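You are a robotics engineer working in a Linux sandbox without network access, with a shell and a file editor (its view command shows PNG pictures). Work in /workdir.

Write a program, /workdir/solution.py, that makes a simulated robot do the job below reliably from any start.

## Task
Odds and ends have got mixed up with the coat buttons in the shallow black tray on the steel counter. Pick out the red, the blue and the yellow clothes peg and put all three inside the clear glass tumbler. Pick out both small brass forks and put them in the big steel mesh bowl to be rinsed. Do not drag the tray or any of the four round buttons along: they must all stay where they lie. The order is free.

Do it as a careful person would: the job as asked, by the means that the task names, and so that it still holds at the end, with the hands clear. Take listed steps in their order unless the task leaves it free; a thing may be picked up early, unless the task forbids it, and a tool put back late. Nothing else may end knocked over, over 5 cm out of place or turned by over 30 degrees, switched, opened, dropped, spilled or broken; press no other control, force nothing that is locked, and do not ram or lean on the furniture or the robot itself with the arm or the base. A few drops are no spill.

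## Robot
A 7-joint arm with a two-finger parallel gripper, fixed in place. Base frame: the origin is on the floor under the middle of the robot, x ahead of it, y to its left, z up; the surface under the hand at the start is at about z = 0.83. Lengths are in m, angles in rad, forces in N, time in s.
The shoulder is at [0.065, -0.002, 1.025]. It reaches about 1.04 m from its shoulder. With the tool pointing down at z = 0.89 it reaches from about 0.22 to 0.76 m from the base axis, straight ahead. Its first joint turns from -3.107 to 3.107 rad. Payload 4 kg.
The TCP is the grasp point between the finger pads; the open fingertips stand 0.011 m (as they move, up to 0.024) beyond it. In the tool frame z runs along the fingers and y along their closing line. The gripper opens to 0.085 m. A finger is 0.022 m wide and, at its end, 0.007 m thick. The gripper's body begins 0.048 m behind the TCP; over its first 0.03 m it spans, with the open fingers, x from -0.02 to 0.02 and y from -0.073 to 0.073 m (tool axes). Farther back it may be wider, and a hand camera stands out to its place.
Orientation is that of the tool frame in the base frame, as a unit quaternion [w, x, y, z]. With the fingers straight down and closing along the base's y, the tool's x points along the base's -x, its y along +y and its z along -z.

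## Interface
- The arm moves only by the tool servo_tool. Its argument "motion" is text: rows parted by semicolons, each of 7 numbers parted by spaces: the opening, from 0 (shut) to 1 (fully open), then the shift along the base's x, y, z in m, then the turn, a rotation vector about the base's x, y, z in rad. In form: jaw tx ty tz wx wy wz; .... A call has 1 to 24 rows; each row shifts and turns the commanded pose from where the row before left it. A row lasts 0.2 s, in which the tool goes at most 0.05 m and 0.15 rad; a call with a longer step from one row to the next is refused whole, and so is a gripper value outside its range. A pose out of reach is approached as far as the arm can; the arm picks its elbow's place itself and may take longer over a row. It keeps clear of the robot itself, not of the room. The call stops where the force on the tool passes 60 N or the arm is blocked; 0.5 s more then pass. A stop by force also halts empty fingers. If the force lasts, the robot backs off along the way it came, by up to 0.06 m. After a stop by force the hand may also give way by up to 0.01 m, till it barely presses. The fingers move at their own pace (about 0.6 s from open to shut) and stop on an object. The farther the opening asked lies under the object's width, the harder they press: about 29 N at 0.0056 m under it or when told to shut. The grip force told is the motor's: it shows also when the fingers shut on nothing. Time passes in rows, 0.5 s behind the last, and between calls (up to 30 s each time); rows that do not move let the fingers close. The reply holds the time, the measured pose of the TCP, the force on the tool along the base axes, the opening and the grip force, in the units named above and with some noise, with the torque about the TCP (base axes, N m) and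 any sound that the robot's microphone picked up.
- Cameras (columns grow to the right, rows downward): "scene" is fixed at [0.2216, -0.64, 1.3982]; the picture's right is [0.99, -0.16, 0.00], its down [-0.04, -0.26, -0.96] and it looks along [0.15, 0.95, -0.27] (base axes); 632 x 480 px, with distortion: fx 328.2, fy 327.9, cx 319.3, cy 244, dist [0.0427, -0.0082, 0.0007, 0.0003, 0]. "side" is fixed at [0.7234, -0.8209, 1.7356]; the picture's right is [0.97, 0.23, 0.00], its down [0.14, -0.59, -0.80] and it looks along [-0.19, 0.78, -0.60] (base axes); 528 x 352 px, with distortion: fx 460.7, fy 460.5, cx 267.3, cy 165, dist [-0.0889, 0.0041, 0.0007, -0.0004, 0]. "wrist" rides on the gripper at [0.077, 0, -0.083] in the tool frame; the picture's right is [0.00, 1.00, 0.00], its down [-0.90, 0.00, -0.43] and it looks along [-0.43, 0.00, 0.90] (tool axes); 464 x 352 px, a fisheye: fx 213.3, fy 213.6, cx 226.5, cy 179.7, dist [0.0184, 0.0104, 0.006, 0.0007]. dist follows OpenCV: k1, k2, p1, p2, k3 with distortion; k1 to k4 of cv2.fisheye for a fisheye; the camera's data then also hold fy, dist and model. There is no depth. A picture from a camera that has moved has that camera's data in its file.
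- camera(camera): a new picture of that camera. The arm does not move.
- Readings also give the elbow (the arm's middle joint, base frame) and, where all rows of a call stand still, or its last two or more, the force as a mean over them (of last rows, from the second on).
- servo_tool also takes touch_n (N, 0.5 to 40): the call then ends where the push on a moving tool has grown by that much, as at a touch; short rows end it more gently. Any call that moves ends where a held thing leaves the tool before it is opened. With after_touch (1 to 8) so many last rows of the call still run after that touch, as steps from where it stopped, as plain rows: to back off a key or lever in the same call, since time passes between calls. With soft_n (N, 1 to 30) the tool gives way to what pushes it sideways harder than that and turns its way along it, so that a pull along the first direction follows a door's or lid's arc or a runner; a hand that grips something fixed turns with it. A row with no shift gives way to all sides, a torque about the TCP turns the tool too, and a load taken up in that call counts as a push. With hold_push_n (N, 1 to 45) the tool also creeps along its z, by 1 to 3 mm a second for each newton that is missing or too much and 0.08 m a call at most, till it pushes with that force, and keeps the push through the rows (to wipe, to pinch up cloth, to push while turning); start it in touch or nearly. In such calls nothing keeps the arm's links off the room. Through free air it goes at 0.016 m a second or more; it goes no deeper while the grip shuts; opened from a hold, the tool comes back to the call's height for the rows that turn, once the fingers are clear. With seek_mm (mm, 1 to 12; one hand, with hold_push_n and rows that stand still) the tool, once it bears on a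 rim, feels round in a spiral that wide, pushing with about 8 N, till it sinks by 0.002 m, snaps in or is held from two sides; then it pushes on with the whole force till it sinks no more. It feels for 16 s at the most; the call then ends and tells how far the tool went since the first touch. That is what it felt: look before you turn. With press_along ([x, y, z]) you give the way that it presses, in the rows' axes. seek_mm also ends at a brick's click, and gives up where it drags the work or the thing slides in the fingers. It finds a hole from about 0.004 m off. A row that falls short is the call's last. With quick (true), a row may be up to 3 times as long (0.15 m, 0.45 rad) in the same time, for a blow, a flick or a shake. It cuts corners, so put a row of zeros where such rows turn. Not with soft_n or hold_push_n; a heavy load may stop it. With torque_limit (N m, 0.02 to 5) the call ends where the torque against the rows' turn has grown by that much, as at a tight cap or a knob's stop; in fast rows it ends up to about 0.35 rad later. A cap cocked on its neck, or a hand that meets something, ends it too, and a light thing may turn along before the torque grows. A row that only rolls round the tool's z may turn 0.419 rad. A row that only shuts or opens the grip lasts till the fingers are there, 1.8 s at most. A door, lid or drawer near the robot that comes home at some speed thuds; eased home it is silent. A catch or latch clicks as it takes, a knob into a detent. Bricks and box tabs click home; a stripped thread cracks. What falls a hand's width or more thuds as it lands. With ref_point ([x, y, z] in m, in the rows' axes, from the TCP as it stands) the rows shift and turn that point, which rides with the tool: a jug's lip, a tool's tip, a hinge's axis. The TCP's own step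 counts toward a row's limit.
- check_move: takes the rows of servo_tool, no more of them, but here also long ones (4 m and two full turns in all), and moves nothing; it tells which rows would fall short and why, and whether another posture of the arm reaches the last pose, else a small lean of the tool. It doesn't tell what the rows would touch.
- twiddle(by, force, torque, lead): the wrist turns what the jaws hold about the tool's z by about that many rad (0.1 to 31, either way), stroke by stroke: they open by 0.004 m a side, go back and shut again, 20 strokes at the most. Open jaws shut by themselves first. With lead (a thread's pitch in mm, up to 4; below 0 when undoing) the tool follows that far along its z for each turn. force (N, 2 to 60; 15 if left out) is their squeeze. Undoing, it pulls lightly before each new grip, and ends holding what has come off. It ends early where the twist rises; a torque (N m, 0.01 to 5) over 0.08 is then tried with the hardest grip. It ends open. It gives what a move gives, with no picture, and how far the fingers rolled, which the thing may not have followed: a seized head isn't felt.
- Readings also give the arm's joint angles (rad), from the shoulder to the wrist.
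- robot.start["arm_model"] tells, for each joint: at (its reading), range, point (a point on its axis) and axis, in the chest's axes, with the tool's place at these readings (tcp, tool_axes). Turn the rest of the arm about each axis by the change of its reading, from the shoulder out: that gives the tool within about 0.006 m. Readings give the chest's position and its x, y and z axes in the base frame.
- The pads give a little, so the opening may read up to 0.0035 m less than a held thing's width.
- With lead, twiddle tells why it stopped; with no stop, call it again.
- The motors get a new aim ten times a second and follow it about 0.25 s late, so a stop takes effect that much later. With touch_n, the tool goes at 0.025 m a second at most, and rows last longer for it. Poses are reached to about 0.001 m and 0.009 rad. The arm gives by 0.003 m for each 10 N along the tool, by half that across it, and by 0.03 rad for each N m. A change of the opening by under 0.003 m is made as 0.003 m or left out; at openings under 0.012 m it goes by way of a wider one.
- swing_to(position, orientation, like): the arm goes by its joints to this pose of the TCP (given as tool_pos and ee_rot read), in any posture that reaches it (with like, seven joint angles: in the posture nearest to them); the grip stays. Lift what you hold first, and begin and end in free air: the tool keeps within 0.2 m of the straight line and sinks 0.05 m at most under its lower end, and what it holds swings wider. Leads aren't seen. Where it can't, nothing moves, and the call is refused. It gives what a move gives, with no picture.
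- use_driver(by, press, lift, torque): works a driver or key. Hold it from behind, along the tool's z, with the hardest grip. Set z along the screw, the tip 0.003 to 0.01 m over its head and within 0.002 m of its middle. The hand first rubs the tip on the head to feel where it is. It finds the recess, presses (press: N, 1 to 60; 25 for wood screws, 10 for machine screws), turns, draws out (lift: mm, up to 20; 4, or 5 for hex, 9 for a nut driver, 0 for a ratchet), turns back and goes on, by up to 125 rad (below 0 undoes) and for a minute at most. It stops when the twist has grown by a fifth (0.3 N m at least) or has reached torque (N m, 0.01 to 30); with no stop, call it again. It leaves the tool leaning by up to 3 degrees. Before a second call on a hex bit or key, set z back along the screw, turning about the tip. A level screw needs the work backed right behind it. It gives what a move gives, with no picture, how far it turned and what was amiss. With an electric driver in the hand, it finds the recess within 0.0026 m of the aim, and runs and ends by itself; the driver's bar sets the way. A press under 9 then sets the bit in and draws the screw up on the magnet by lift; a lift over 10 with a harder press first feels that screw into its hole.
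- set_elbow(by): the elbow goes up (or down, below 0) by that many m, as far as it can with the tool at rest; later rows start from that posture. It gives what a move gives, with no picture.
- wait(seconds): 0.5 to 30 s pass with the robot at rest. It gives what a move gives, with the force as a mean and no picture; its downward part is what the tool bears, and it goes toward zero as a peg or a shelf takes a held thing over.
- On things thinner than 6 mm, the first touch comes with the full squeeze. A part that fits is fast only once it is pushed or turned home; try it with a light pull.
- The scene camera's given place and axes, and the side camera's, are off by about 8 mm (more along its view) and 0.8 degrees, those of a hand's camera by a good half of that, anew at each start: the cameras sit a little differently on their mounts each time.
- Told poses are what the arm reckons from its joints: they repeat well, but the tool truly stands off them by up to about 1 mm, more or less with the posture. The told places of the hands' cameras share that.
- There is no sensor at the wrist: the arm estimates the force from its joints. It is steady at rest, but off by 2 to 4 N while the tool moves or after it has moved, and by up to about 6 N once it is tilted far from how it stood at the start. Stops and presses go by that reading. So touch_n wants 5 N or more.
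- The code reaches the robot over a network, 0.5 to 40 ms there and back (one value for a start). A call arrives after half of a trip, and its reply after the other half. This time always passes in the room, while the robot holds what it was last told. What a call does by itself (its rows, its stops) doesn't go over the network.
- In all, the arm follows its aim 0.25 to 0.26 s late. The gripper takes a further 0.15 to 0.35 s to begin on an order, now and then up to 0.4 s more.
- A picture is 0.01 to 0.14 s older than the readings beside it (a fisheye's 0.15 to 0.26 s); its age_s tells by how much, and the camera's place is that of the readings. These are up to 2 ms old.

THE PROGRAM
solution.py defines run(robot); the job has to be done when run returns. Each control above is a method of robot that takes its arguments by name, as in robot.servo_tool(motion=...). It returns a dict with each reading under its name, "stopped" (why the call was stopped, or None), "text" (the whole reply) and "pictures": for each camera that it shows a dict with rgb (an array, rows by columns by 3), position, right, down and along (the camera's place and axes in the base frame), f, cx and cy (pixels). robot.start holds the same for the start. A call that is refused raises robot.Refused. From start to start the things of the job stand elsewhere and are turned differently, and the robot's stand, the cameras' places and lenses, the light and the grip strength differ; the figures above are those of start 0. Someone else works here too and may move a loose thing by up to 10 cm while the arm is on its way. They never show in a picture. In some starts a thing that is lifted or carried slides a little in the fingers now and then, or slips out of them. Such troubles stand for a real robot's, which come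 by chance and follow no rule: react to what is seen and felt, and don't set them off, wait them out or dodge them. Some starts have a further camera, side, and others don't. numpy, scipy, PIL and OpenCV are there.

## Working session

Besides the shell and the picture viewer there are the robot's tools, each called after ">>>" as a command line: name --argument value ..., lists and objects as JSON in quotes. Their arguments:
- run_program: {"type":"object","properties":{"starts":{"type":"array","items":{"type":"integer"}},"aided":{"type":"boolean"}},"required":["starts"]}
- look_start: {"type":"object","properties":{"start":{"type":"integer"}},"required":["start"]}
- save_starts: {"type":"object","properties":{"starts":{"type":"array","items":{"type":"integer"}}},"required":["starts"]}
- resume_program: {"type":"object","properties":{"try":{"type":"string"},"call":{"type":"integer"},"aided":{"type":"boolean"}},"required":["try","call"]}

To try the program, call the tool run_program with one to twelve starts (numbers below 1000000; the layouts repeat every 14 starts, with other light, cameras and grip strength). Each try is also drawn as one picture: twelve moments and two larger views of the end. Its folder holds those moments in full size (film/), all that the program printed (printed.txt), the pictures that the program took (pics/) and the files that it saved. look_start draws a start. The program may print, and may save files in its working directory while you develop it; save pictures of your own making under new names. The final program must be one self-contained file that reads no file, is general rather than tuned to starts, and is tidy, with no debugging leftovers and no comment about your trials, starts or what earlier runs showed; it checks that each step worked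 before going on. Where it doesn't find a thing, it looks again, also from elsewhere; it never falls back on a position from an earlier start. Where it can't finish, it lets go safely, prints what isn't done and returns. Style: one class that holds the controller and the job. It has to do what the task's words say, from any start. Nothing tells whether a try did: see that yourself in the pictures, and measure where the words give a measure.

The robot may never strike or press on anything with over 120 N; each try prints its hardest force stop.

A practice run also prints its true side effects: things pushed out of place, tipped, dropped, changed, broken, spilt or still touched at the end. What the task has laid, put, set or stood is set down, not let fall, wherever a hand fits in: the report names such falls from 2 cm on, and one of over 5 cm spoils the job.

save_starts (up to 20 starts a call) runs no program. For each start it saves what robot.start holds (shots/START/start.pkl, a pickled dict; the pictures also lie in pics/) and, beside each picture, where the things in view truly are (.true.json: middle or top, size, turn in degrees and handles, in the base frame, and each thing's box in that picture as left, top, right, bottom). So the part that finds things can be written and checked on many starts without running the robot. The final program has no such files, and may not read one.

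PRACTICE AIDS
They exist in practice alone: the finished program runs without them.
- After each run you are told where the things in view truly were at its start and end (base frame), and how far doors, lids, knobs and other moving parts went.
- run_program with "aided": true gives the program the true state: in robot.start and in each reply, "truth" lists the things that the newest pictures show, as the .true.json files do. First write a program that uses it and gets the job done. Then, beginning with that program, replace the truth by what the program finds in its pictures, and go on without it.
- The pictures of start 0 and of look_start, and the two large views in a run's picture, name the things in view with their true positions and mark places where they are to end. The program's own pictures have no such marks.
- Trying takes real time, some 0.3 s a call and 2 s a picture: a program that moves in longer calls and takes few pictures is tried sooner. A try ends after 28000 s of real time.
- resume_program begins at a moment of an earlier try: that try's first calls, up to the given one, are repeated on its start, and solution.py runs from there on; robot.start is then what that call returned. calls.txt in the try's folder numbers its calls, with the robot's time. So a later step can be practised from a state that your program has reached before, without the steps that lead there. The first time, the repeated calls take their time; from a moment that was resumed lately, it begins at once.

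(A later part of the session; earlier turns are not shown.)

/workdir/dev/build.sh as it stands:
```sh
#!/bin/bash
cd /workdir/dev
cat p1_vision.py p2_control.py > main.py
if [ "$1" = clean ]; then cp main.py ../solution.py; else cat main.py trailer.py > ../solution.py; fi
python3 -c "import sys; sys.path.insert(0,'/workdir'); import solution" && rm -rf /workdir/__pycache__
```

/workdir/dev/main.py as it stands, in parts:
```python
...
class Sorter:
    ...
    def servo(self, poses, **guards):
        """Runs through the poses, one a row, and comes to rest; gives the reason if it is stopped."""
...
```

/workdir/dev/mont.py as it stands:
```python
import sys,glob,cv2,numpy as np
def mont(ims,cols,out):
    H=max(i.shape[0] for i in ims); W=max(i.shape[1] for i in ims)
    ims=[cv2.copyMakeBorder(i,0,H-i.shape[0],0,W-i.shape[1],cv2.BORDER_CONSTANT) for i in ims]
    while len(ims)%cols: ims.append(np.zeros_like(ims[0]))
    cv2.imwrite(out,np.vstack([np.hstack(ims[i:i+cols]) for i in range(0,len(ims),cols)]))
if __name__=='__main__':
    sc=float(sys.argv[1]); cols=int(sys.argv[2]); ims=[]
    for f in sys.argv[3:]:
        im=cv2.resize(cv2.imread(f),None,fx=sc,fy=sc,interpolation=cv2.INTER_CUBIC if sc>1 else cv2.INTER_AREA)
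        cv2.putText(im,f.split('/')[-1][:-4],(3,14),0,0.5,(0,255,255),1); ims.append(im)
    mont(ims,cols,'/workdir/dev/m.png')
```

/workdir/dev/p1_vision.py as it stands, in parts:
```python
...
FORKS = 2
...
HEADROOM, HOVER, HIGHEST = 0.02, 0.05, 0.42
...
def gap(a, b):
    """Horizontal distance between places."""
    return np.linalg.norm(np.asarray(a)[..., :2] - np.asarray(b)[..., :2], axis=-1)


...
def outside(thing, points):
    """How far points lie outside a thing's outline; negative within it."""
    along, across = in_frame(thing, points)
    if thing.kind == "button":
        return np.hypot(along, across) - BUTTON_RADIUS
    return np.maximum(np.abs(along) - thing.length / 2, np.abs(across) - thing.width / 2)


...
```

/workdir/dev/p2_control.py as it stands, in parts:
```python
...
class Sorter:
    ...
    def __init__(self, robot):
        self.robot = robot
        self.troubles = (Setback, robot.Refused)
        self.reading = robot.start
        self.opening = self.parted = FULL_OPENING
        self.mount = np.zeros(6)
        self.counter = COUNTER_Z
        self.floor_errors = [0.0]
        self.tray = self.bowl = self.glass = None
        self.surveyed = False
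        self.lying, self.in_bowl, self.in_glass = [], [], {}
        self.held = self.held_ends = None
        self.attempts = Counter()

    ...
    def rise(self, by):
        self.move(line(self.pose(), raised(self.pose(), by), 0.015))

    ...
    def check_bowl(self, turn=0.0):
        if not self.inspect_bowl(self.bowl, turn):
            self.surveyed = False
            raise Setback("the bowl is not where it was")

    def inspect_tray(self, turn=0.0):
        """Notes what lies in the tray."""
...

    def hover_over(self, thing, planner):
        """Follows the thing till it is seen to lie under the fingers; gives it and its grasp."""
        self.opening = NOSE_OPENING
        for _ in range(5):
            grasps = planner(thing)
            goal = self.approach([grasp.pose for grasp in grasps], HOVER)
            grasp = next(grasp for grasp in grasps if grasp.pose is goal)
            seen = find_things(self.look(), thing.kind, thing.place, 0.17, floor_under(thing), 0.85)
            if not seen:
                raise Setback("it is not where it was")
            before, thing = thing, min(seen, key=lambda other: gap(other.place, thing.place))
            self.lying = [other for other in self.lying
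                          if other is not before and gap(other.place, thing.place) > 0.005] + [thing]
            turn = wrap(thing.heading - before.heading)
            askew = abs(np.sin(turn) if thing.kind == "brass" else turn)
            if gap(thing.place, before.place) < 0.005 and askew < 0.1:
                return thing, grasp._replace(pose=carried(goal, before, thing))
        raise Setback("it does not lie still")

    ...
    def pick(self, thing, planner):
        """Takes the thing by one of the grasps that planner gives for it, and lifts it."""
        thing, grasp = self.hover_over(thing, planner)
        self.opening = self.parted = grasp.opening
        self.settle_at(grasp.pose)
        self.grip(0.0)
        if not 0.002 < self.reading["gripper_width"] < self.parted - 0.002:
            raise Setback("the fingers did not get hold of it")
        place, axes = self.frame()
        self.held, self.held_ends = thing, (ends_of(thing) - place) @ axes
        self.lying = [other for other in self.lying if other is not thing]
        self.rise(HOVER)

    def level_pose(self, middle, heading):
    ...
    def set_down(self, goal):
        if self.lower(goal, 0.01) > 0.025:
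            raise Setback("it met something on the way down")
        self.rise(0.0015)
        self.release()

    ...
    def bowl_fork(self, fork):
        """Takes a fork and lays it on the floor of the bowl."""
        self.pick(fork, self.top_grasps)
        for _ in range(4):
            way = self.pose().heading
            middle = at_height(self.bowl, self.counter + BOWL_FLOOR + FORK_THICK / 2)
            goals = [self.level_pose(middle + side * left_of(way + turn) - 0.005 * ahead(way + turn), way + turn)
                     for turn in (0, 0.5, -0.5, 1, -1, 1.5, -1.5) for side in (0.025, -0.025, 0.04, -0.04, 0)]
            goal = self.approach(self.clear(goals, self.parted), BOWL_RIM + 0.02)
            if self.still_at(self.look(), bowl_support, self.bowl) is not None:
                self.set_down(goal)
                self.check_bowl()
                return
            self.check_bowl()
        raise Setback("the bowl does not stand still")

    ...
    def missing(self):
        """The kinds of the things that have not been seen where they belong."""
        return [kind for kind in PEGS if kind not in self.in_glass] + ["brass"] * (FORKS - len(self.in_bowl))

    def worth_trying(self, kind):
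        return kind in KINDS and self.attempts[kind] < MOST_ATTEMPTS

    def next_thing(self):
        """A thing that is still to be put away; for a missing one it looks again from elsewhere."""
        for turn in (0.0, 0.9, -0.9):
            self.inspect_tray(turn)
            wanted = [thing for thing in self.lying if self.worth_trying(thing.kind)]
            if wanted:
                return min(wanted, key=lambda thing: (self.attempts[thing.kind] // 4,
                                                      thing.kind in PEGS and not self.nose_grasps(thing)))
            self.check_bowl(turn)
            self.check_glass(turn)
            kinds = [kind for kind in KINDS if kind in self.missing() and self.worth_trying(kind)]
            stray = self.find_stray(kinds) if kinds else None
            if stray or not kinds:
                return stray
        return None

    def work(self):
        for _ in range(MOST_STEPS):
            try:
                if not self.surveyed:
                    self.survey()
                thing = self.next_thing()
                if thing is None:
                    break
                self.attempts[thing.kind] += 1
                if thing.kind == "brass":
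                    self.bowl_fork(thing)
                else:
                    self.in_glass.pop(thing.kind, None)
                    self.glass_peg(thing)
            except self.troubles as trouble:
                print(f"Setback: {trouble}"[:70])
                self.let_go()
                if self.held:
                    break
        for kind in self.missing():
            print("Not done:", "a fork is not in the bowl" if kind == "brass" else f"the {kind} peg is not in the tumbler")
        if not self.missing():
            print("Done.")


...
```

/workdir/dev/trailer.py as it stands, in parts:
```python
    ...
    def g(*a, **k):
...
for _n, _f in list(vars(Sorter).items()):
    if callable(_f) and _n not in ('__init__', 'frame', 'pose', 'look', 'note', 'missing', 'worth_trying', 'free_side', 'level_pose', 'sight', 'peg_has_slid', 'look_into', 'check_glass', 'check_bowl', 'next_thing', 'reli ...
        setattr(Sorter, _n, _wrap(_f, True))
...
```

```bash
cd /workdir && grep -nE "bowl_fork|^ *! " runs/028_start28/debug.txt | cut -c1-170; awk '/> bowl_fork/{c++} c>=1' runs/028_start28/debug.txt | grep -vE "find_things|find_round|fit_tray" | head -90 | cut -c1-230
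```

```text
65:> bowl_fork  brass([0.5839 0.1111 0.8369] -44 L120 W12)
92:    ! lower: Setback('it slipped out of the fingers')
93:  ! set_down: Setback('it slipped out of the fingers')
94:! bowl_fork: Setback('it slipped out of the fingers')
109:> bowl_fork  brass([0.6725 0.1424 0.8369] -15 L121 W13)
> bowl_fork  brass([0.5839 0.1111 0.8369] -44 L120 W12)
  > pick  brass([0.5839 0.1111 0.8369] -44 L120 W12) top_grasps
    > hover_over  brass([0.5839 0.1111 0.8369] -44 L120 W12) top_grasps
      > approach  (P([0.5839 0.1111 0.8599] -44 0) ..6) 0.0500
        #32 servo20 t55.1 [0.5832, 0.112, 0.9109] F[0.1, 1.6, 0.0] w0.0275 g0 q[0.4, 0.7, 0.4, 1.4, -0.3, 1.1, -0.8] 
      < P([0.5839 0.1111 0.8599] -44 0)
      #33 look
    < (brass([0.5831 0.1108 0.8369] -45 L121 W11), G(P([0.5831 0.1108 0.8599] -45 0) roll0 o20))
    > settle_at  P([0.5831 0.1108 0.8599] -45 0)
      > lower  P([0.5831 0.1108 0.8609] -45 0) 0.0100
        #34 servo17 t60.1 [0.5829, 0.1105, 0.8578] F[-0.5, 2.0, -0.4] w0.0195 g0 q[0.4, 0.7, 0.4, 1.5, -0.3, 1.0, -0.7] stopped in row 16: TOUCH
      < -0.0031
      #35 servo2 t61.0 [0.5831, 0.1106, 0.859] F[-0.5, 1.3, -0.8] w0.0195 g0 q[0.4, 0.7, 0.4, 1.5, -0.3, 1.0, -0.7] 
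    #36 servo1 t62.2 [0.5831, 0.1106, 0.8591] F[0.0, 1.5, 0.2] w0.0099 g33 q[0.4, 0.7, 0.4, 1.5, -0.3, 1.0, -0.8] 
    #37 servo5 t63.7 [0.5833, 0.1108, 0.9094] F[-0.6, 1.5, -0.5] w0.0099 g33 q[0.4, 0.7, 0.4, 1.4, -0.3, 1.1, -0.8] 
  > approach  (P([0.3771 0.3152 0.8614] -45 0) ..35) 0.1460
    #39 servo19 t68.1 [0.3775, 0.3146, 1.0066] F[0.1, 2.2, 0.5] w0.0099 g33 q[1.0, 0.4, 0.3, 1.5, -0.1, 1.2, -1.4] 
  < P([0.3771 0.3152 0.8614] -45 0)
  #40 look
  > still_at  view40 bowl_support [0.3630 0.2943 0.8309]
  < [0.3600 0.2973 0.8309]
  > set_down  P([0.3771 0.3152 0.8614] -45 0)
    > lower  P([0.3771 0.3152 0.8614] -45 0) 0.0100
      #41 servo22 t72.5 [0.3772, 0.3149, 0.912] F[-0.6, 1.5, 0.4] w0.0000 g26 q[1.0, 0.5, 0.3, 1.7, -0.2, 1.0, -1.4] stopped in row 6: the held thing left the tool
    ! lower: Setback('it slipped out of the fingers')
  ! set_down: Setback('it slipped out of the fingers')
! bowl_fork: Setback('it slipped out of the fingers')
> let_go 
  > release 
    #42 servo1 t73.7 [0.3772, 0.3149, 0.9121] F[-0.4, 1.5, 0.9] w0.0198 g0 q[1.0, 0.5, 0.3, 1.7, -0.2, 1.0, -1.4] 
    #43 servo5 t75.2 [0.3773, 0.3148, 0.9621] F[0.2, 1.9, -0.2] w0.0198 g0 q[1.0, 0.4, 0.4, 1.6, -0.2, 1.1, -1.4] 
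> inspect_tray  0.0000
  > approach  (P([0.5401 0.0662 1.0431] 45 25) ..18)
    #45 servo21 t80.0 [0.5389, 0.0657, 1.0428] F[1.8, 0.0, -1.5] w0.0851 g0 q[0.1, 0.2, 0.2, 1.7, -0.5, 1.0, 1.1] 
  < P([0.5401 0.0662 1.0431] 45 25)
  #46 look
> bowl_fork  brass([0.6725 0.1424 0.8369] -15 L121 W13)
  > pick  brass([0.6725 0.1424 0.8369] -15 L121 W13) top_grasps
    > hover_over  brass([0.6725 0.1424 0.8369] -15 L121 W13) top_grasps
      > approach  (P([0.6725 0.1424 0.8599] -15 0) ..6) 0.0500
        #48 servo16 t85.1 [0.6716, 0.1435, 0.9098] F[-1.2, 1.8, 0.4] w0.0282 g0 q[0.4, 0.9, 0.5, 1.0, -0.4, 1.4, -0.3] 
      < P([0.6725 0.1424 0.8599] -15 0)
      #49 look
    < (brass([0.6710 0.1418 0.8369] -15 L120 W11), G(P([0.6710 0.1418 0.8599] -15 0) roll0 o20))
    > settle_at  P([0.6710 0.1418 0.8599] -15 0)
      > lower  P([0.6710 0.1418 0.8606] -15 0) 0.0100
        #50 servo17 t90.0 [0.6713, 0.1413, 0.8579] F[-0.6, 2.9, 0.9] w0.0198 g0 q[0.4, 0.9, 0.5, 1.0, -0.4, 1.3, -0.2] stopped in row 15: TOUCH
      < -0.0027
      #51 servo2 t91.0 [0.6714, 0.141, 0.859] F[-0.2, 2.6, -0.2] w0.0198 g0 q[0.4, 0.9, 0.5, 1.0, -0.4, 1.3, -0.2] 
    #52 servo1 t92.1 [0.6714, 0.141, 0.8591] F[-0.4, 2.7, -0.1] w0.0099 g33 q[0.4, 0.9, 0.5, 1.0, -0.4, 1.3, -0.2] 
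    #53 servo5 t93.6 [0.6717, 0.1412, 0.9094] F[1.1, 1.4, 0.4] w0.0099 g33 q[0.4, 0.9, 0.5, 0.9, -0.4, 1.4, -0.3] 
  > approach  (P([0.3648 0.3190 0.8614] -15 0) ..35) 0.1460
    #55 servo21 t98.5 [0.3648, 0.3188, 1.0074] F[0.0, 1.6, -0.5] w0.0099 g33 q[1.2, 0.4, 0.5, 1.6, -0.2, 1.3, -0.9] 
  < P([0.3648 0.3190 0.8614] -15 0)
  #56 look
  > still_at  view56 bowl_support [0.3630 0.2943 0.8309]
  < [0.3585 0.2973 0.8309]
  > set_down  P([0.3648 0.3190 0.8614] -15 0)
    > lower  P([0.3648 0.3190 0.8614] -15 0) 0.0100
      #57 servo22 t106.5 [0.3647, 0.319, 0.8621] F[-0.4, 1.2, -0.5] w0.0099 g32 q[1.1, 0.6, 0.4, 1.8, -0.3, 0.8, -0.8] stopped in row 17: TOUCH
    < 0.0007
    #58 servo2 t107.5 [0.365, 0.3187, 0.8633] F[0.2, 1.4, -0.8] w0.0099 g32 q[1.1, 0.6, 0.4, 1.8, -0.3, 0.8, -0.8] 
    > release 
      #59 servo1 t108.4 [0.365, 0.3188, 0.8633] F[0.2, 1.4, -0.7] w0.0198 g0 q[1.1, 0.5, 0.4, 1.8, -0.3, 0.8, -0.8] 
      #60 servo5 t109.9 [0.3643, 0.3187, 0.9136] F[-0.1, 1.3, -0.4] w0.0198 g0 q[1.1, 0.5, 0.5, 1.7, -0.2, 1.0, -0.8] 
  > inspect_bowl  [0.3630 0.2943 0.8309] 0.0000
    > approach  (P([0.3263 0.2617 1.0388] 42 17) ..18)
      #62 servo15 t114.3 [0.3265, 0.2623, 1.0387] F[-0.3, 0.2, -0.2] w0.0851 g0 q[1.1, -0.0, 0.3, 2.0, 0.0, 0.9, -0.1] 
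    < P([0.3263 0.2617 1.0388] 42 17)
    #63 look
  < True
> inspect_tray  0.0000
  > approach  (P([0.5401 0.0662 1.0431] 45 25) ..18)
    #65 servo15 t118.1 [0.5407, 0.0654, 1.0421] F[-0.1, 0.5, -1.6] w0.0851 g0 q[0.5, 0.3, 0.8, 1.7, -0.6, 1.1, 1.3] 
  < P([0.5401 0.0662 1.0431] 45 25)
  #66 look
> glass_peg  blue([0.5636 0.0183 0.8404] 45 L71 W27)
  > pick  blue([0.5636 0.0183 0.8404] 45 L71 W27) nose_grasps
    > hover_over  blue([0.5636 0.0183 0.8404] 45 L71 W27) nose_grasps
      > approach  (P([0.5402 -0.0054 0.8597] 45 50)) 0.0500
        #69 servo11 t122.4 [0.54, -0.0053, 0.9097] F[0.7, -0.6, -3.1] w0.0275 g0 q[-0.5, 0.5, 0.0, 2.1, -1.4, 0.9, 2.5] 
      < P([0.5402 -0.0054 0.8597] 45 50)
      #70 look
    < (blue([0.5641 0.0186 0.8404] 45 L75 W26), G(P([0.5407 -0.0052 0.8597] 45 50) roll-0 o28))
    > settle_at  P([0.5407 -0.0052 0.8597] 45 50)
      > lower  P([0.5407 -0.0052 0.8603] 45 50) 0.0000
        #71 servo9 t126.0 [0.5403, -0.0055, 0.8604] F[1.3, -1.0, -2.4] w0.0275 g0 q[-0.5, 0.7, 0.0, 2.2, -1.6, 0.9, 2.7] 
      < 0.0001
    #72 servo1 t127.3 [0.5403, -0.0054, 0.8605] F[0.9, -1.1, -2.1] w0.0141 g33 q[-0.5, 0.7, 0.0, 2.2, -1.6, 0.8, 2.7] 
    #73 servo5 t128.9 [0.5404, -0.0049, 0.9102] F[0.0, -0.7, -1.4] w0.0141 g33 q[-0.5, 0.5, 0.0, 2.1, -1.4, 0.9, 2.5] 
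```

```bash
cd /workdir/dev && python3 - <<'E'
s=open('p2_control.py').read()
def rep(a,b):
    global s
    assert s.count(a)==1,(a,s.count(a))
    s=s.replace(a,b)
rep('''        self.lying, self.in_bowl, self.in_glass = [], [], {}
''','''        self.lying, self.in_bowl, self.in_glass = [], [], {}
        self.laid_spots = []
''')
rep('''    def hover_over(self, thing, planner):''','''    def forget(self, thing):
        self.lying = [other for other in self.lying if other is not thing]
        self.in_bowl = [other for other in self.in_bowl if other is not thing]

    def hover_over(self, thing, planner):''')
rep('''            self.lying = [other for other in self.lying
                          if other is not before and gap(other.place, thing.place) > 0.005] + [thing]
''','''            self.forget(before)
            self.lying = [other for other in self.lying if gap(other.place, thing.place) > 0.005] + [thing]
''')
rep('''        self.lying = [other for other in self.lying if other is not thing]
        self.rise(HOVER)
''','''        self.forget(thing)
        self.rise(HOVER)
''')
rep('''                self.set_down(goal)
                self.check_bowl()
''','''                self.set_down(goal)
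                self.laid_spots.append(goal.place - self.bowl)
                self.check_bowl()
''')
rep('''    def worth_trying(self, kind):''','''    def fallen_forks(self):
        """The forks that lie in the bowl without having been set down there."""
        def off_spot(fork):
            return min((outside(fork, self.bowl + spot) for spot in self.laid_spots), default=0)

        return sorted(self.in_bowl, key=off_spot)[len(self.laid_spots):]

    def worth_trying(self, kind):''')
rep('''            self.inspect_tray(turn)
            wanted = [thing for thing in self.lying if self.worth_trying(thing.kind)]
''','''            self.inspect_tray(turn)
            if sum(thing.kind == "brass" for thing in self.lying + self.in_bowl) < FORKS:
                self.check_bowl(turn)
            wanted = [thing for thing in self.fallen_forks() + self.lying if self.worth_trying(thing.kind)]
''')
rep('''        if not self.missing():
            print("Done.")
''','''        for _ in self.fallen_forks():
            print("Not done: a fork fell into the bowl and could not be set down anew")
        if not self.missing() and not self.fallen_forks():
            print("Done.")
''')
open('p2_control.py','w').write(s)
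t=open('trailer.py').read()
t=t.replace("'missing', 'worth_trying',","'missing', 'worth_trying', 'forget', 'fallen_forks',")
open('trailer.py','w').write(t)
E
./build.sh; cat vw.py; python3 vw.py 2 1.4 028:56,63
```

```text
"""python3 vw.py run cols scale n1 n2 ... | or a function-name filter"""
import sys,pickle,cv2,numpy as np
sys.path.insert(0,'/workdir/dev')
from mont import mont
def views(run):
    V=pickle.load(open(f'/workdir/runs/{run}/views.pkl','rb'))
    for r in V: r['view']['rgb']=r['view']['rgb'].astype(np.float32)/255
    return V
def bgr(v): return np.ascontiguousarray((np.clip(v['rgb'],0,1)*255).astype(np.uint8)[...,::-1])
if __name__=='__main__':
    ims=[]; cols=int(sys.argv[1]); sc=float(sys.argv[2])
    for spec in sys.argv[3:]:
        run,keys=spec.split(':'); keys=keys.split(',')
        for r in views(run):
            if str(r['n']) in keys or any(k in r['stack'][-2:] for k in keys):
                im=cv2.resize(bgr(r['view']),None,fx=sc,fy=sc,interpolation=cv2.INTER_CUBIC if sc>1 else cv2.INTER_AREA)
                cv2.putText(im,'%s #%d'%(run[9:],r['n']),(3,14),0,0.5,(0,255,255),1); ims.append(im)
    mont(ims,cols,'/workdir/dev/m.png'); print(len(ims))Traceback (most recent call last):
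  File "/workdir/dev/vw.py", line 14, in <module>
    for r in views(run):
             ~~~~~^^^^^
  File "/workdir/dev/vw.py", line 6, in views
    V=pickle.load(open(f'/workdir/runs/{run}/views.pkl','rb'))
                  ~~~~^^^^^^^^^^^^^^^^^^^^^^^^^^^^^^^^^^^^^^^
FileNotFoundError: [Errno 2] No such file or directory: '/workdir/runs/028/views.pkl'
```

View /workdir/dev/m.png

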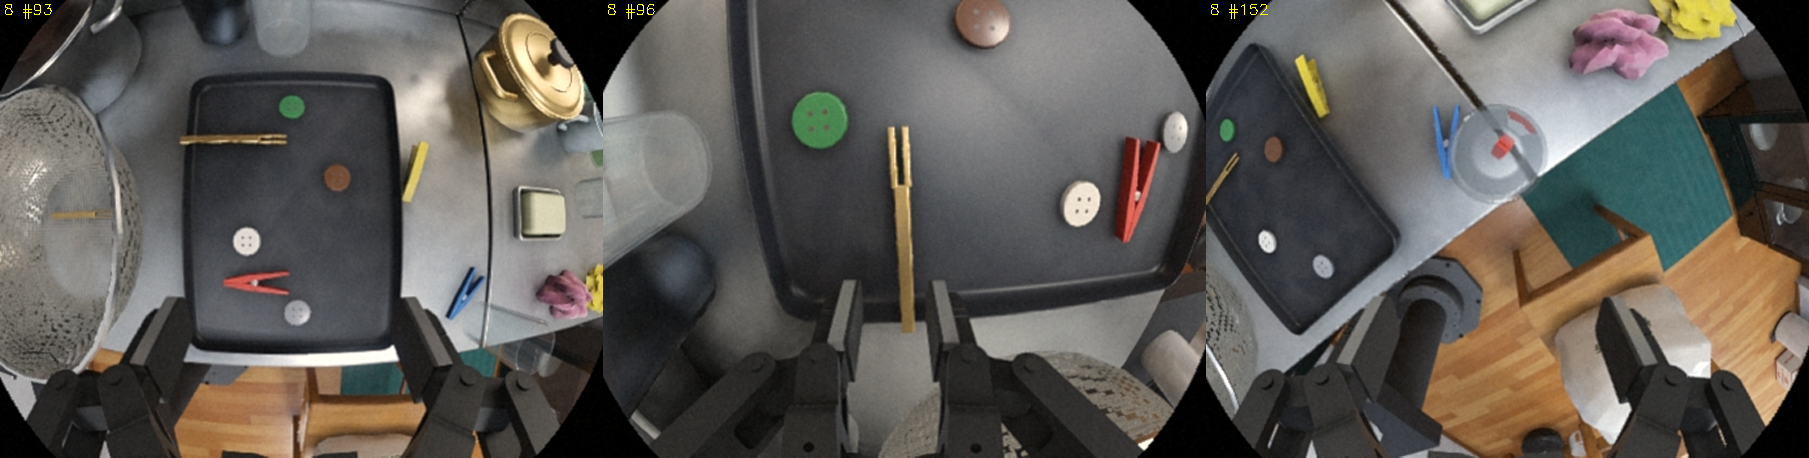

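```bash
cd /workdir/dev && python3 vw.py 2 1.4 028_start28:56,63; grep -A3 "#63 look" ../runs/028_start28/debug.txt | cut -c1-200
```

```text
2
    #63 look
    find_round bowl_support -> (([0.3625 0.2958 0.8309], 0.6728))
    find_things view63 brass -> (brass([0.3774 0.3162 0.8379] -14 L141 W11), brass([0.4001 0.3372 0.8379] -43 L118 W11))
  < True
```

View /workdir/dev/m.png

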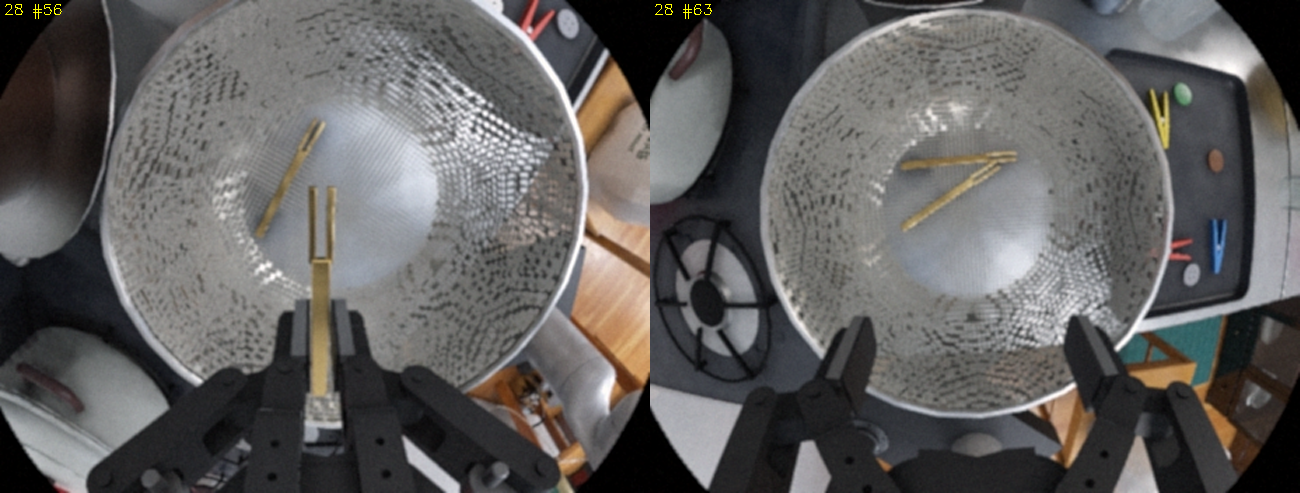

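>>> run_program --starts '[28]' --aided true

```text
start 28: the program ran to its end; ended at 292 s after 177 calls; force stops 0; side effects: none; picture: runs/029_start28/film.png
truly, at the start (base frame, m): red clothes peg middle [0.494, 0.077, 0.839], turned -45.0 degrees; glass tumbler middle [0.749, -0.06, 0.885], turned -44.0 degrees; blue clothes peg middle [0.567, 0.013, 0.839], turned 45.0 degrees; yellow clothes peg middle [0.613, 0.194, 0.839], turned 45.0 degrees; brass fruit fork middle [0.672, 0.142, 0.836], turned -15.0 degrees; mesh rinsing bowl middle [0.364, 0.294, 0.893], turned -45.0 degrees; brass fruit fork middle [0.583, 0.11, 0.836], turned -45.0 degrees; grey coat button middle [0.506, 0.025, 0.837], turned -45.0 degrees; white coat button middle [0.523, 0.12, 0.837], turned -45.0 degrees; brown coat button middle [0.643, 0.099, 0.837], turned -45.0 degrees; green coat button middle [0.668, 0.195, 0.837], turned -45.0 degrees; small brown pot lid middle [0.53, 0.474, 1.072], turned -45.0 degrees; small brown pot middle [0.53, 0.474, 1.006], turned -45.0 degrees; steel plate middle [0.53, 0.474, 0.961], turned -45.0 degrees; white stew pot lid middle [0.237, 0.647, 1.026], turned -40.0 degrees; back right burner knob middle [0.034, 0.279, 0.804], turned to 0.0 degrees (shut 0.0, open 160.0)
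truly, at the end (base frame, m): red clothes peg middle [0.747, -0.046, 0.871], turned 84.0 degrees; glass tumbler middle [0.75, -0.061, 0.885], turned -44.0 degrees; blue clothes peg middle [0.757, -0.067, 0.871], turned 164.0 degrees; yellow clothes peg middle [0.736, -0.06, 0.871], turned 117.0 degrees; brass fruit fork middle [0.351, 0.272, 0.837], turned -15.0 degrees; mesh rinsing bowl middle [0.364, 0.294, 0.893], turned -45.0 degrees; brass fruit fork middle [0.378, 0.315, 0.837], turned -45.0 degrees; grey coat button middle [0.506, 0.025, 0.837], turned -45.0 degrees; white coat button middle [0.523, 0.12, 0.837], turned -45.0 degrees; brown coat button middle [0.643, 0.099, 0.837], turned -45.0 degrees; green coat button middle [0.668, 0.195, 0.837], turned -45.0 degrees; yellow clothes peg one arm middle [0.739, -0.071, 0.872], turned to -0.0 degrees (shut 0.0, open 24.0); blue clothes peg one arm middle [0.754, -0.079, 0.873], turned to -0.0 degrees (shut 0.0, open 24.0); red clothes peg one arm middle [0.758, -0.051, 0.872], turned to -0.0 degrees (shut 0.0, open 24.0); dish soap block middle [0.834, -0.141, 0.848], turned -45.0 degrees; soap dish middle [0.834, -0.141, 0.838], turned -45.0 degrees
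truly, parts that move: back right burner knob turns from 0 (shut) to 160 (open) degrees: 0 at the start, 0 to 0 on the way, 0 at the end; red clothes peg one arm turns from 0 (shut) to 24 (open) degrees: -0 at the start, -0 to -0 on the way, -0 at the end; blue clothes peg one arm turns from 0 (shut) to 24 (open) degrees: -0 at the start, -0 to -0 on the way, -0 at the end; yellow clothes peg one arm turns from 0 (shut) to 24 (open) degrees: -0 at the start, -0 to -0 on the way, -0 at the end
Done.
```

```bash
cd /workdir && cat runs/029_start28/printed.txt; grep -nE "bowl_fork|glass_peg|^ *! |left the tool" runs/029_start28/debug.txt | cut -c1-170; awk '/> bowl_fork/{c++} c>=1' runs/029_start28/debug.txt | grep -E "#[0-9]+ servo|T brass" | head -24 | cut -c1-190
```

```text
Done.
76:> bowl_fork  brass([0.5842 0.1107 0.8363] -45 L120 W13)
128:> bowl_fork  brass([0.6726 0.1424 0.8363] -15 L121 W13)
184:> glass_peg  blue([0.5631 0.0185 0.8398] 46 L72 W27)
251:> glass_peg  yellow([0.6091 0.1989 0.8398] 44 L73 W27)
319:> glass_peg  red([0.4996 0.0828 0.8398] -44 L71 W25)
358:> glass_peg  red([0.5898 0.0313 0.8398] 44 L70 W26)
        #32 servo20 t54.5 [0.5841, 0.1101, 0.9089] F[0.5, 2.2, 0.7] w0.0275 g0 q[0.4, 0.7, 0.4, 1.4, -0.3, 1.1, -0.8] 
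        #34 servo17 t59.3 [0.5826, 0.1117, 0.8577] F[0.0, 0.9, 0.2] w0.0195 g0 q[0.4, 0.7, 0.4, 1.5, -0.3, 1.0, -0.8] stopped in row 15: TOUCH
      #35 servo2 t60.2 [0.5826, 0.1116, 0.8589] F[0.2, 1.1, -0.8] w0.0195 g0 q[0.4, 0.7, 0.4, 1.5, -0.3, 1.0, -0.8] 
    #36 servo1 t61.4 [0.5826, 0.1116, 0.859] F[0.1, 1.2, -0.7] w0.0099 g33 q[0.4, 0.7, 0.4, 1.5, -0.3, 1.0, -0.8] 
    #37 servo5 t62.9 [0.582, 0.1106, 0.9093] F[0.4, 1.7, -1.2] w0.0099 g32 q[0.4, 0.7, 0.4, 1.4, -0.3, 1.1, -0.8] 
    #39 servo19 t67.3 [0.3781, 0.3163, 1.0058] F[-0.3, 2.1, 0.2] w0.0099 g33 q[1.0, 0.4, 0.3, 1.5, -0.1, 1.3, -1.4] 
     T brass fruit fork [0.379, 0.315, 0.983] yaw -45.0 tilt 0
      #41 servo21 t75.8 [0.3768, 0.3156, 0.8603] F[0.4, 0.9, -0.4] w0.0099 g32 q[1.0, 0.6, 0.3, 1.8, -0.2, 0.8, -1.4] stopped in row 18: TOUCH
    #42 servo2 t76.7 [0.3769, 0.3158, 0.861] F[0.5, 0.6, -1.6] w0.0099 g33 q[1.0, 0.6, 0.3, 1.8, -0.2, 0.8, -1.4] 
      #43 servo1 t77.8 [0.3769, 0.3157, 0.8611] F[0.4, 0.6, -1.4] w0.0198 g0 q[1.0, 0.6, 0.3, 1.8, -0.2, 0.8, -1.4] 
      #44 servo5 t79.4 [0.3764, 0.3156, 0.9116] F[0.5, 0.8, 0.3] w0.0198 g0 q[1.0, 0.5, 0.3, 1.7, -0.2, 1.0, -1.4] 
      #46 servo20 t84.5 [0.327, 0.2619, 1.0372] F[-0.1, 0.9, -1.4] w0.0851 g0 q[0.9, -0.0, 0.1, 2.0, 0.0, 0.9, -0.1] 
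       T brass fruit fork [0.378, 0.315, 0.837] yaw -45.0 tilt 0
    #49 servo15 t88.3 [0.5403, 0.0666, 1.0421] F[0.8, 0.3, -2.4] w0.0851 g0 q[0.3, 0.2, 0.5, 1.7, -0.6, 1.0, 1.2] 
        #52 servo16 t93.4 [0.6721, 0.1428, 0.9096] F[0.8, 1.9, -0.4] w0.0282 g0 q[0.5, 0.9, 0.7, 1.0, -0.6, 1.4, -0.2] 
        #54 servo17 t98.4 [0.6711, 0.1418, 0.858] F[-1.1, 1.0, -0.3] w0.0198 g0 q[0.5, 1.0, 0.7, 1.0, -0.6, 1.3, -0.2] stopped in row 16: TOUCH
      #55 servo2 t99.3 [0.6712, 0.1421, 0.8588] F[-0.1, 1.2, -1.3] w0.0198 g0 q[0.5, 1.0, 0.7, 1.0, -0.6, 1.3, -0.2] 
    #56 servo1 t100.4 [0.6712, 0.1421, 0.8589] F[-0.1, 1.0, -1.3] w0.0099 g33 q[0.5, 1.0, 0.7, 1.0, -0.6, 1.3, -0.2] 
    #57 servo5 t102.0 [0.671, 0.1415, 0.9092] F[0.0, 1.3, -0.2] w0.0099 g33 q[0.5, 0.9, 0.7, 1.0, -0.6, 1.4, -0.2] 
    #59 servo21 t106.8 [0.3513, 0.2721, 1.0062] F[0.7, 0.5, 0.0] w0.0099 g33 q[1.4, 0.3, 0.8, 1.7, -0.2, 1.2, -0.8] 
     T brass fruit fork [0.351, 0.272, 0.983] yaw -16.0 tilt 0
      #61 servo22 t115.0 [0.3508, 0.2724, 0.86] F[-1.4, 1.1, 1.5] w0.0099 g33 q[1.3, 0.5, 0.7, 2.0, -0.5, 0.8, -0.6] stopped in row 17: TOUCH
    #62 servo2 t116.0 [0.3507, 0.2724, 0.8613] F[-0.4, 1.8, -0.2] w0.0099 g33 q[1.3, 0.5, 0.7, 2.0, -0.5, 0.8, -0.6] 
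      #63 servo1 t116.9 [0.3507, 0.2724, 0.8613] F[-0.4, 1.8, -0.1] w0.0198 g0 q[1.3, 0.5, 0.7, 2.0, -0.5, 0.8, -0.6] 
```

>>> resume_program --try "028_start28" --call 43

```text
start 28: the program ran to its end; ended at 368 s after 174 calls; force stops 0; side effects: brass fruit fork was let fall 5 cm into its place; picture: runs/030_start28/film.png
truly, at the start (base frame, m): red clothes peg middle [0.494, 0.077, 0.839], turned -45.0 degrees; glass tumbler middle [0.749, -0.06, 0.885], turned -44.0 degrees; blue clothes peg middle [0.567, 0.013, 0.839], turned 45.0 degrees; yellow clothes peg middle [0.613, 0.194, 0.839], turned 45.0 degrees; brass fruit fork middle [0.672, 0.142, 0.836], turned -15.0 degrees; mesh rinsing bowl middle [0.364, 0.294, 0.893], turned -45.0 degrees; brass fruit fork middle [0.583, 0.11, 0.836], turned -45.0 degrees; grey coat button middle [0.506, 0.025, 0.837], turned -45.0 degrees; white coat button middle [0.523, 0.12, 0.837], turned -45.0 degrees; brown coat button middle [0.643, 0.099, 0.837], turned -45.0 degrees; green coat button middle [0.668, 0.195, 0.837], turned -45.0 degrees; small brown pot lid middle [0.53, 0.474, 1.072], turned -45.0 degrees; small brown pot middle [0.53, 0.474, 1.006], turned -45.0 degrees; steel plate middle [0.53, 0.474, 0.961], turned -45.0 degrees; white stew pot lid middle [0.237, 0.647, 1.026], turned -40.0 degrees; back right burner knob middle [0.034, 0.279, 0.804], turned to 0.0 degrees (shut 0.0, open 160.0)
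truly, at the end (base frame, m): red clothes peg middle [0.751, -0.054, 0.909], turned -166.0 degrees; glass tumbler middle [0.75, -0.062, 0.885], turned -44.0 degrees; blue clothes peg middle [0.76, -0.051, 0.871], turned -162.0 degrees; yellow clothes peg middle [0.74, -0.057, 0.871], turned -167.0 degrees; brass fruit fork middle [0.354, 0.272, 0.837], turned -15.0 degrees; mesh rinsing bowl middle [0.364, 0.294, 0.893], turned -45.0 degrees; brass fruit fork middle [0.38, 0.315, 0.837], turned -44.0 degrees; grey coat button middle [0.506, 0.025, 0.837], turned -45.0 degrees; white coat button middle [0.523, 0.12, 0.837], turned -45.0 degrees; brown coat button middle [0.643, 0.099, 0.837], turned -45.0 degrees; green coat button middle [0.668, 0.195, 0.837], turned -45.0 degrees; red clothes peg one arm middle [0.755, -0.066, 0.911], turned to -0.0 degrees (shut 0.0, open 24.0); yellow clothes peg one arm middle [0.743, -0.069, 0.872], turned to -0.0 degrees (shut 0.0, open 24.0); blue clothes peg one arm middle [0.764, -0.063, 0.873], turned to -0.0 degrees (shut 0.0, open 24.0); dish soap block middle [0.834, -0.141, 0.848], turned -45.0 degrees; soap dish middle [0.834, -0.141, 0.838], turned -45.0 degrees
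truly, parts that move: back right burner knob turns from 0 (shut) to 160 (open) degrees: 0 at the start, 0 to 0 on the way, 0 at the end; red clothes peg one arm turns from 0 (shut) to 24 (open) degrees: -0 at the start, -0 to -0 on the way, -0 at the end; blue clothes peg one arm turns from 0 (shut) to 24 (open) degrees: -0 at the start, -0 to -0 on the way, -0 at the end; yellow clothes peg one arm turns from 0 (shut) to 24 (open) degrees: -0 at the start, -0 to -0 on the way, -0 at the end
Setback: it slipped out of the fingers
Done.
```

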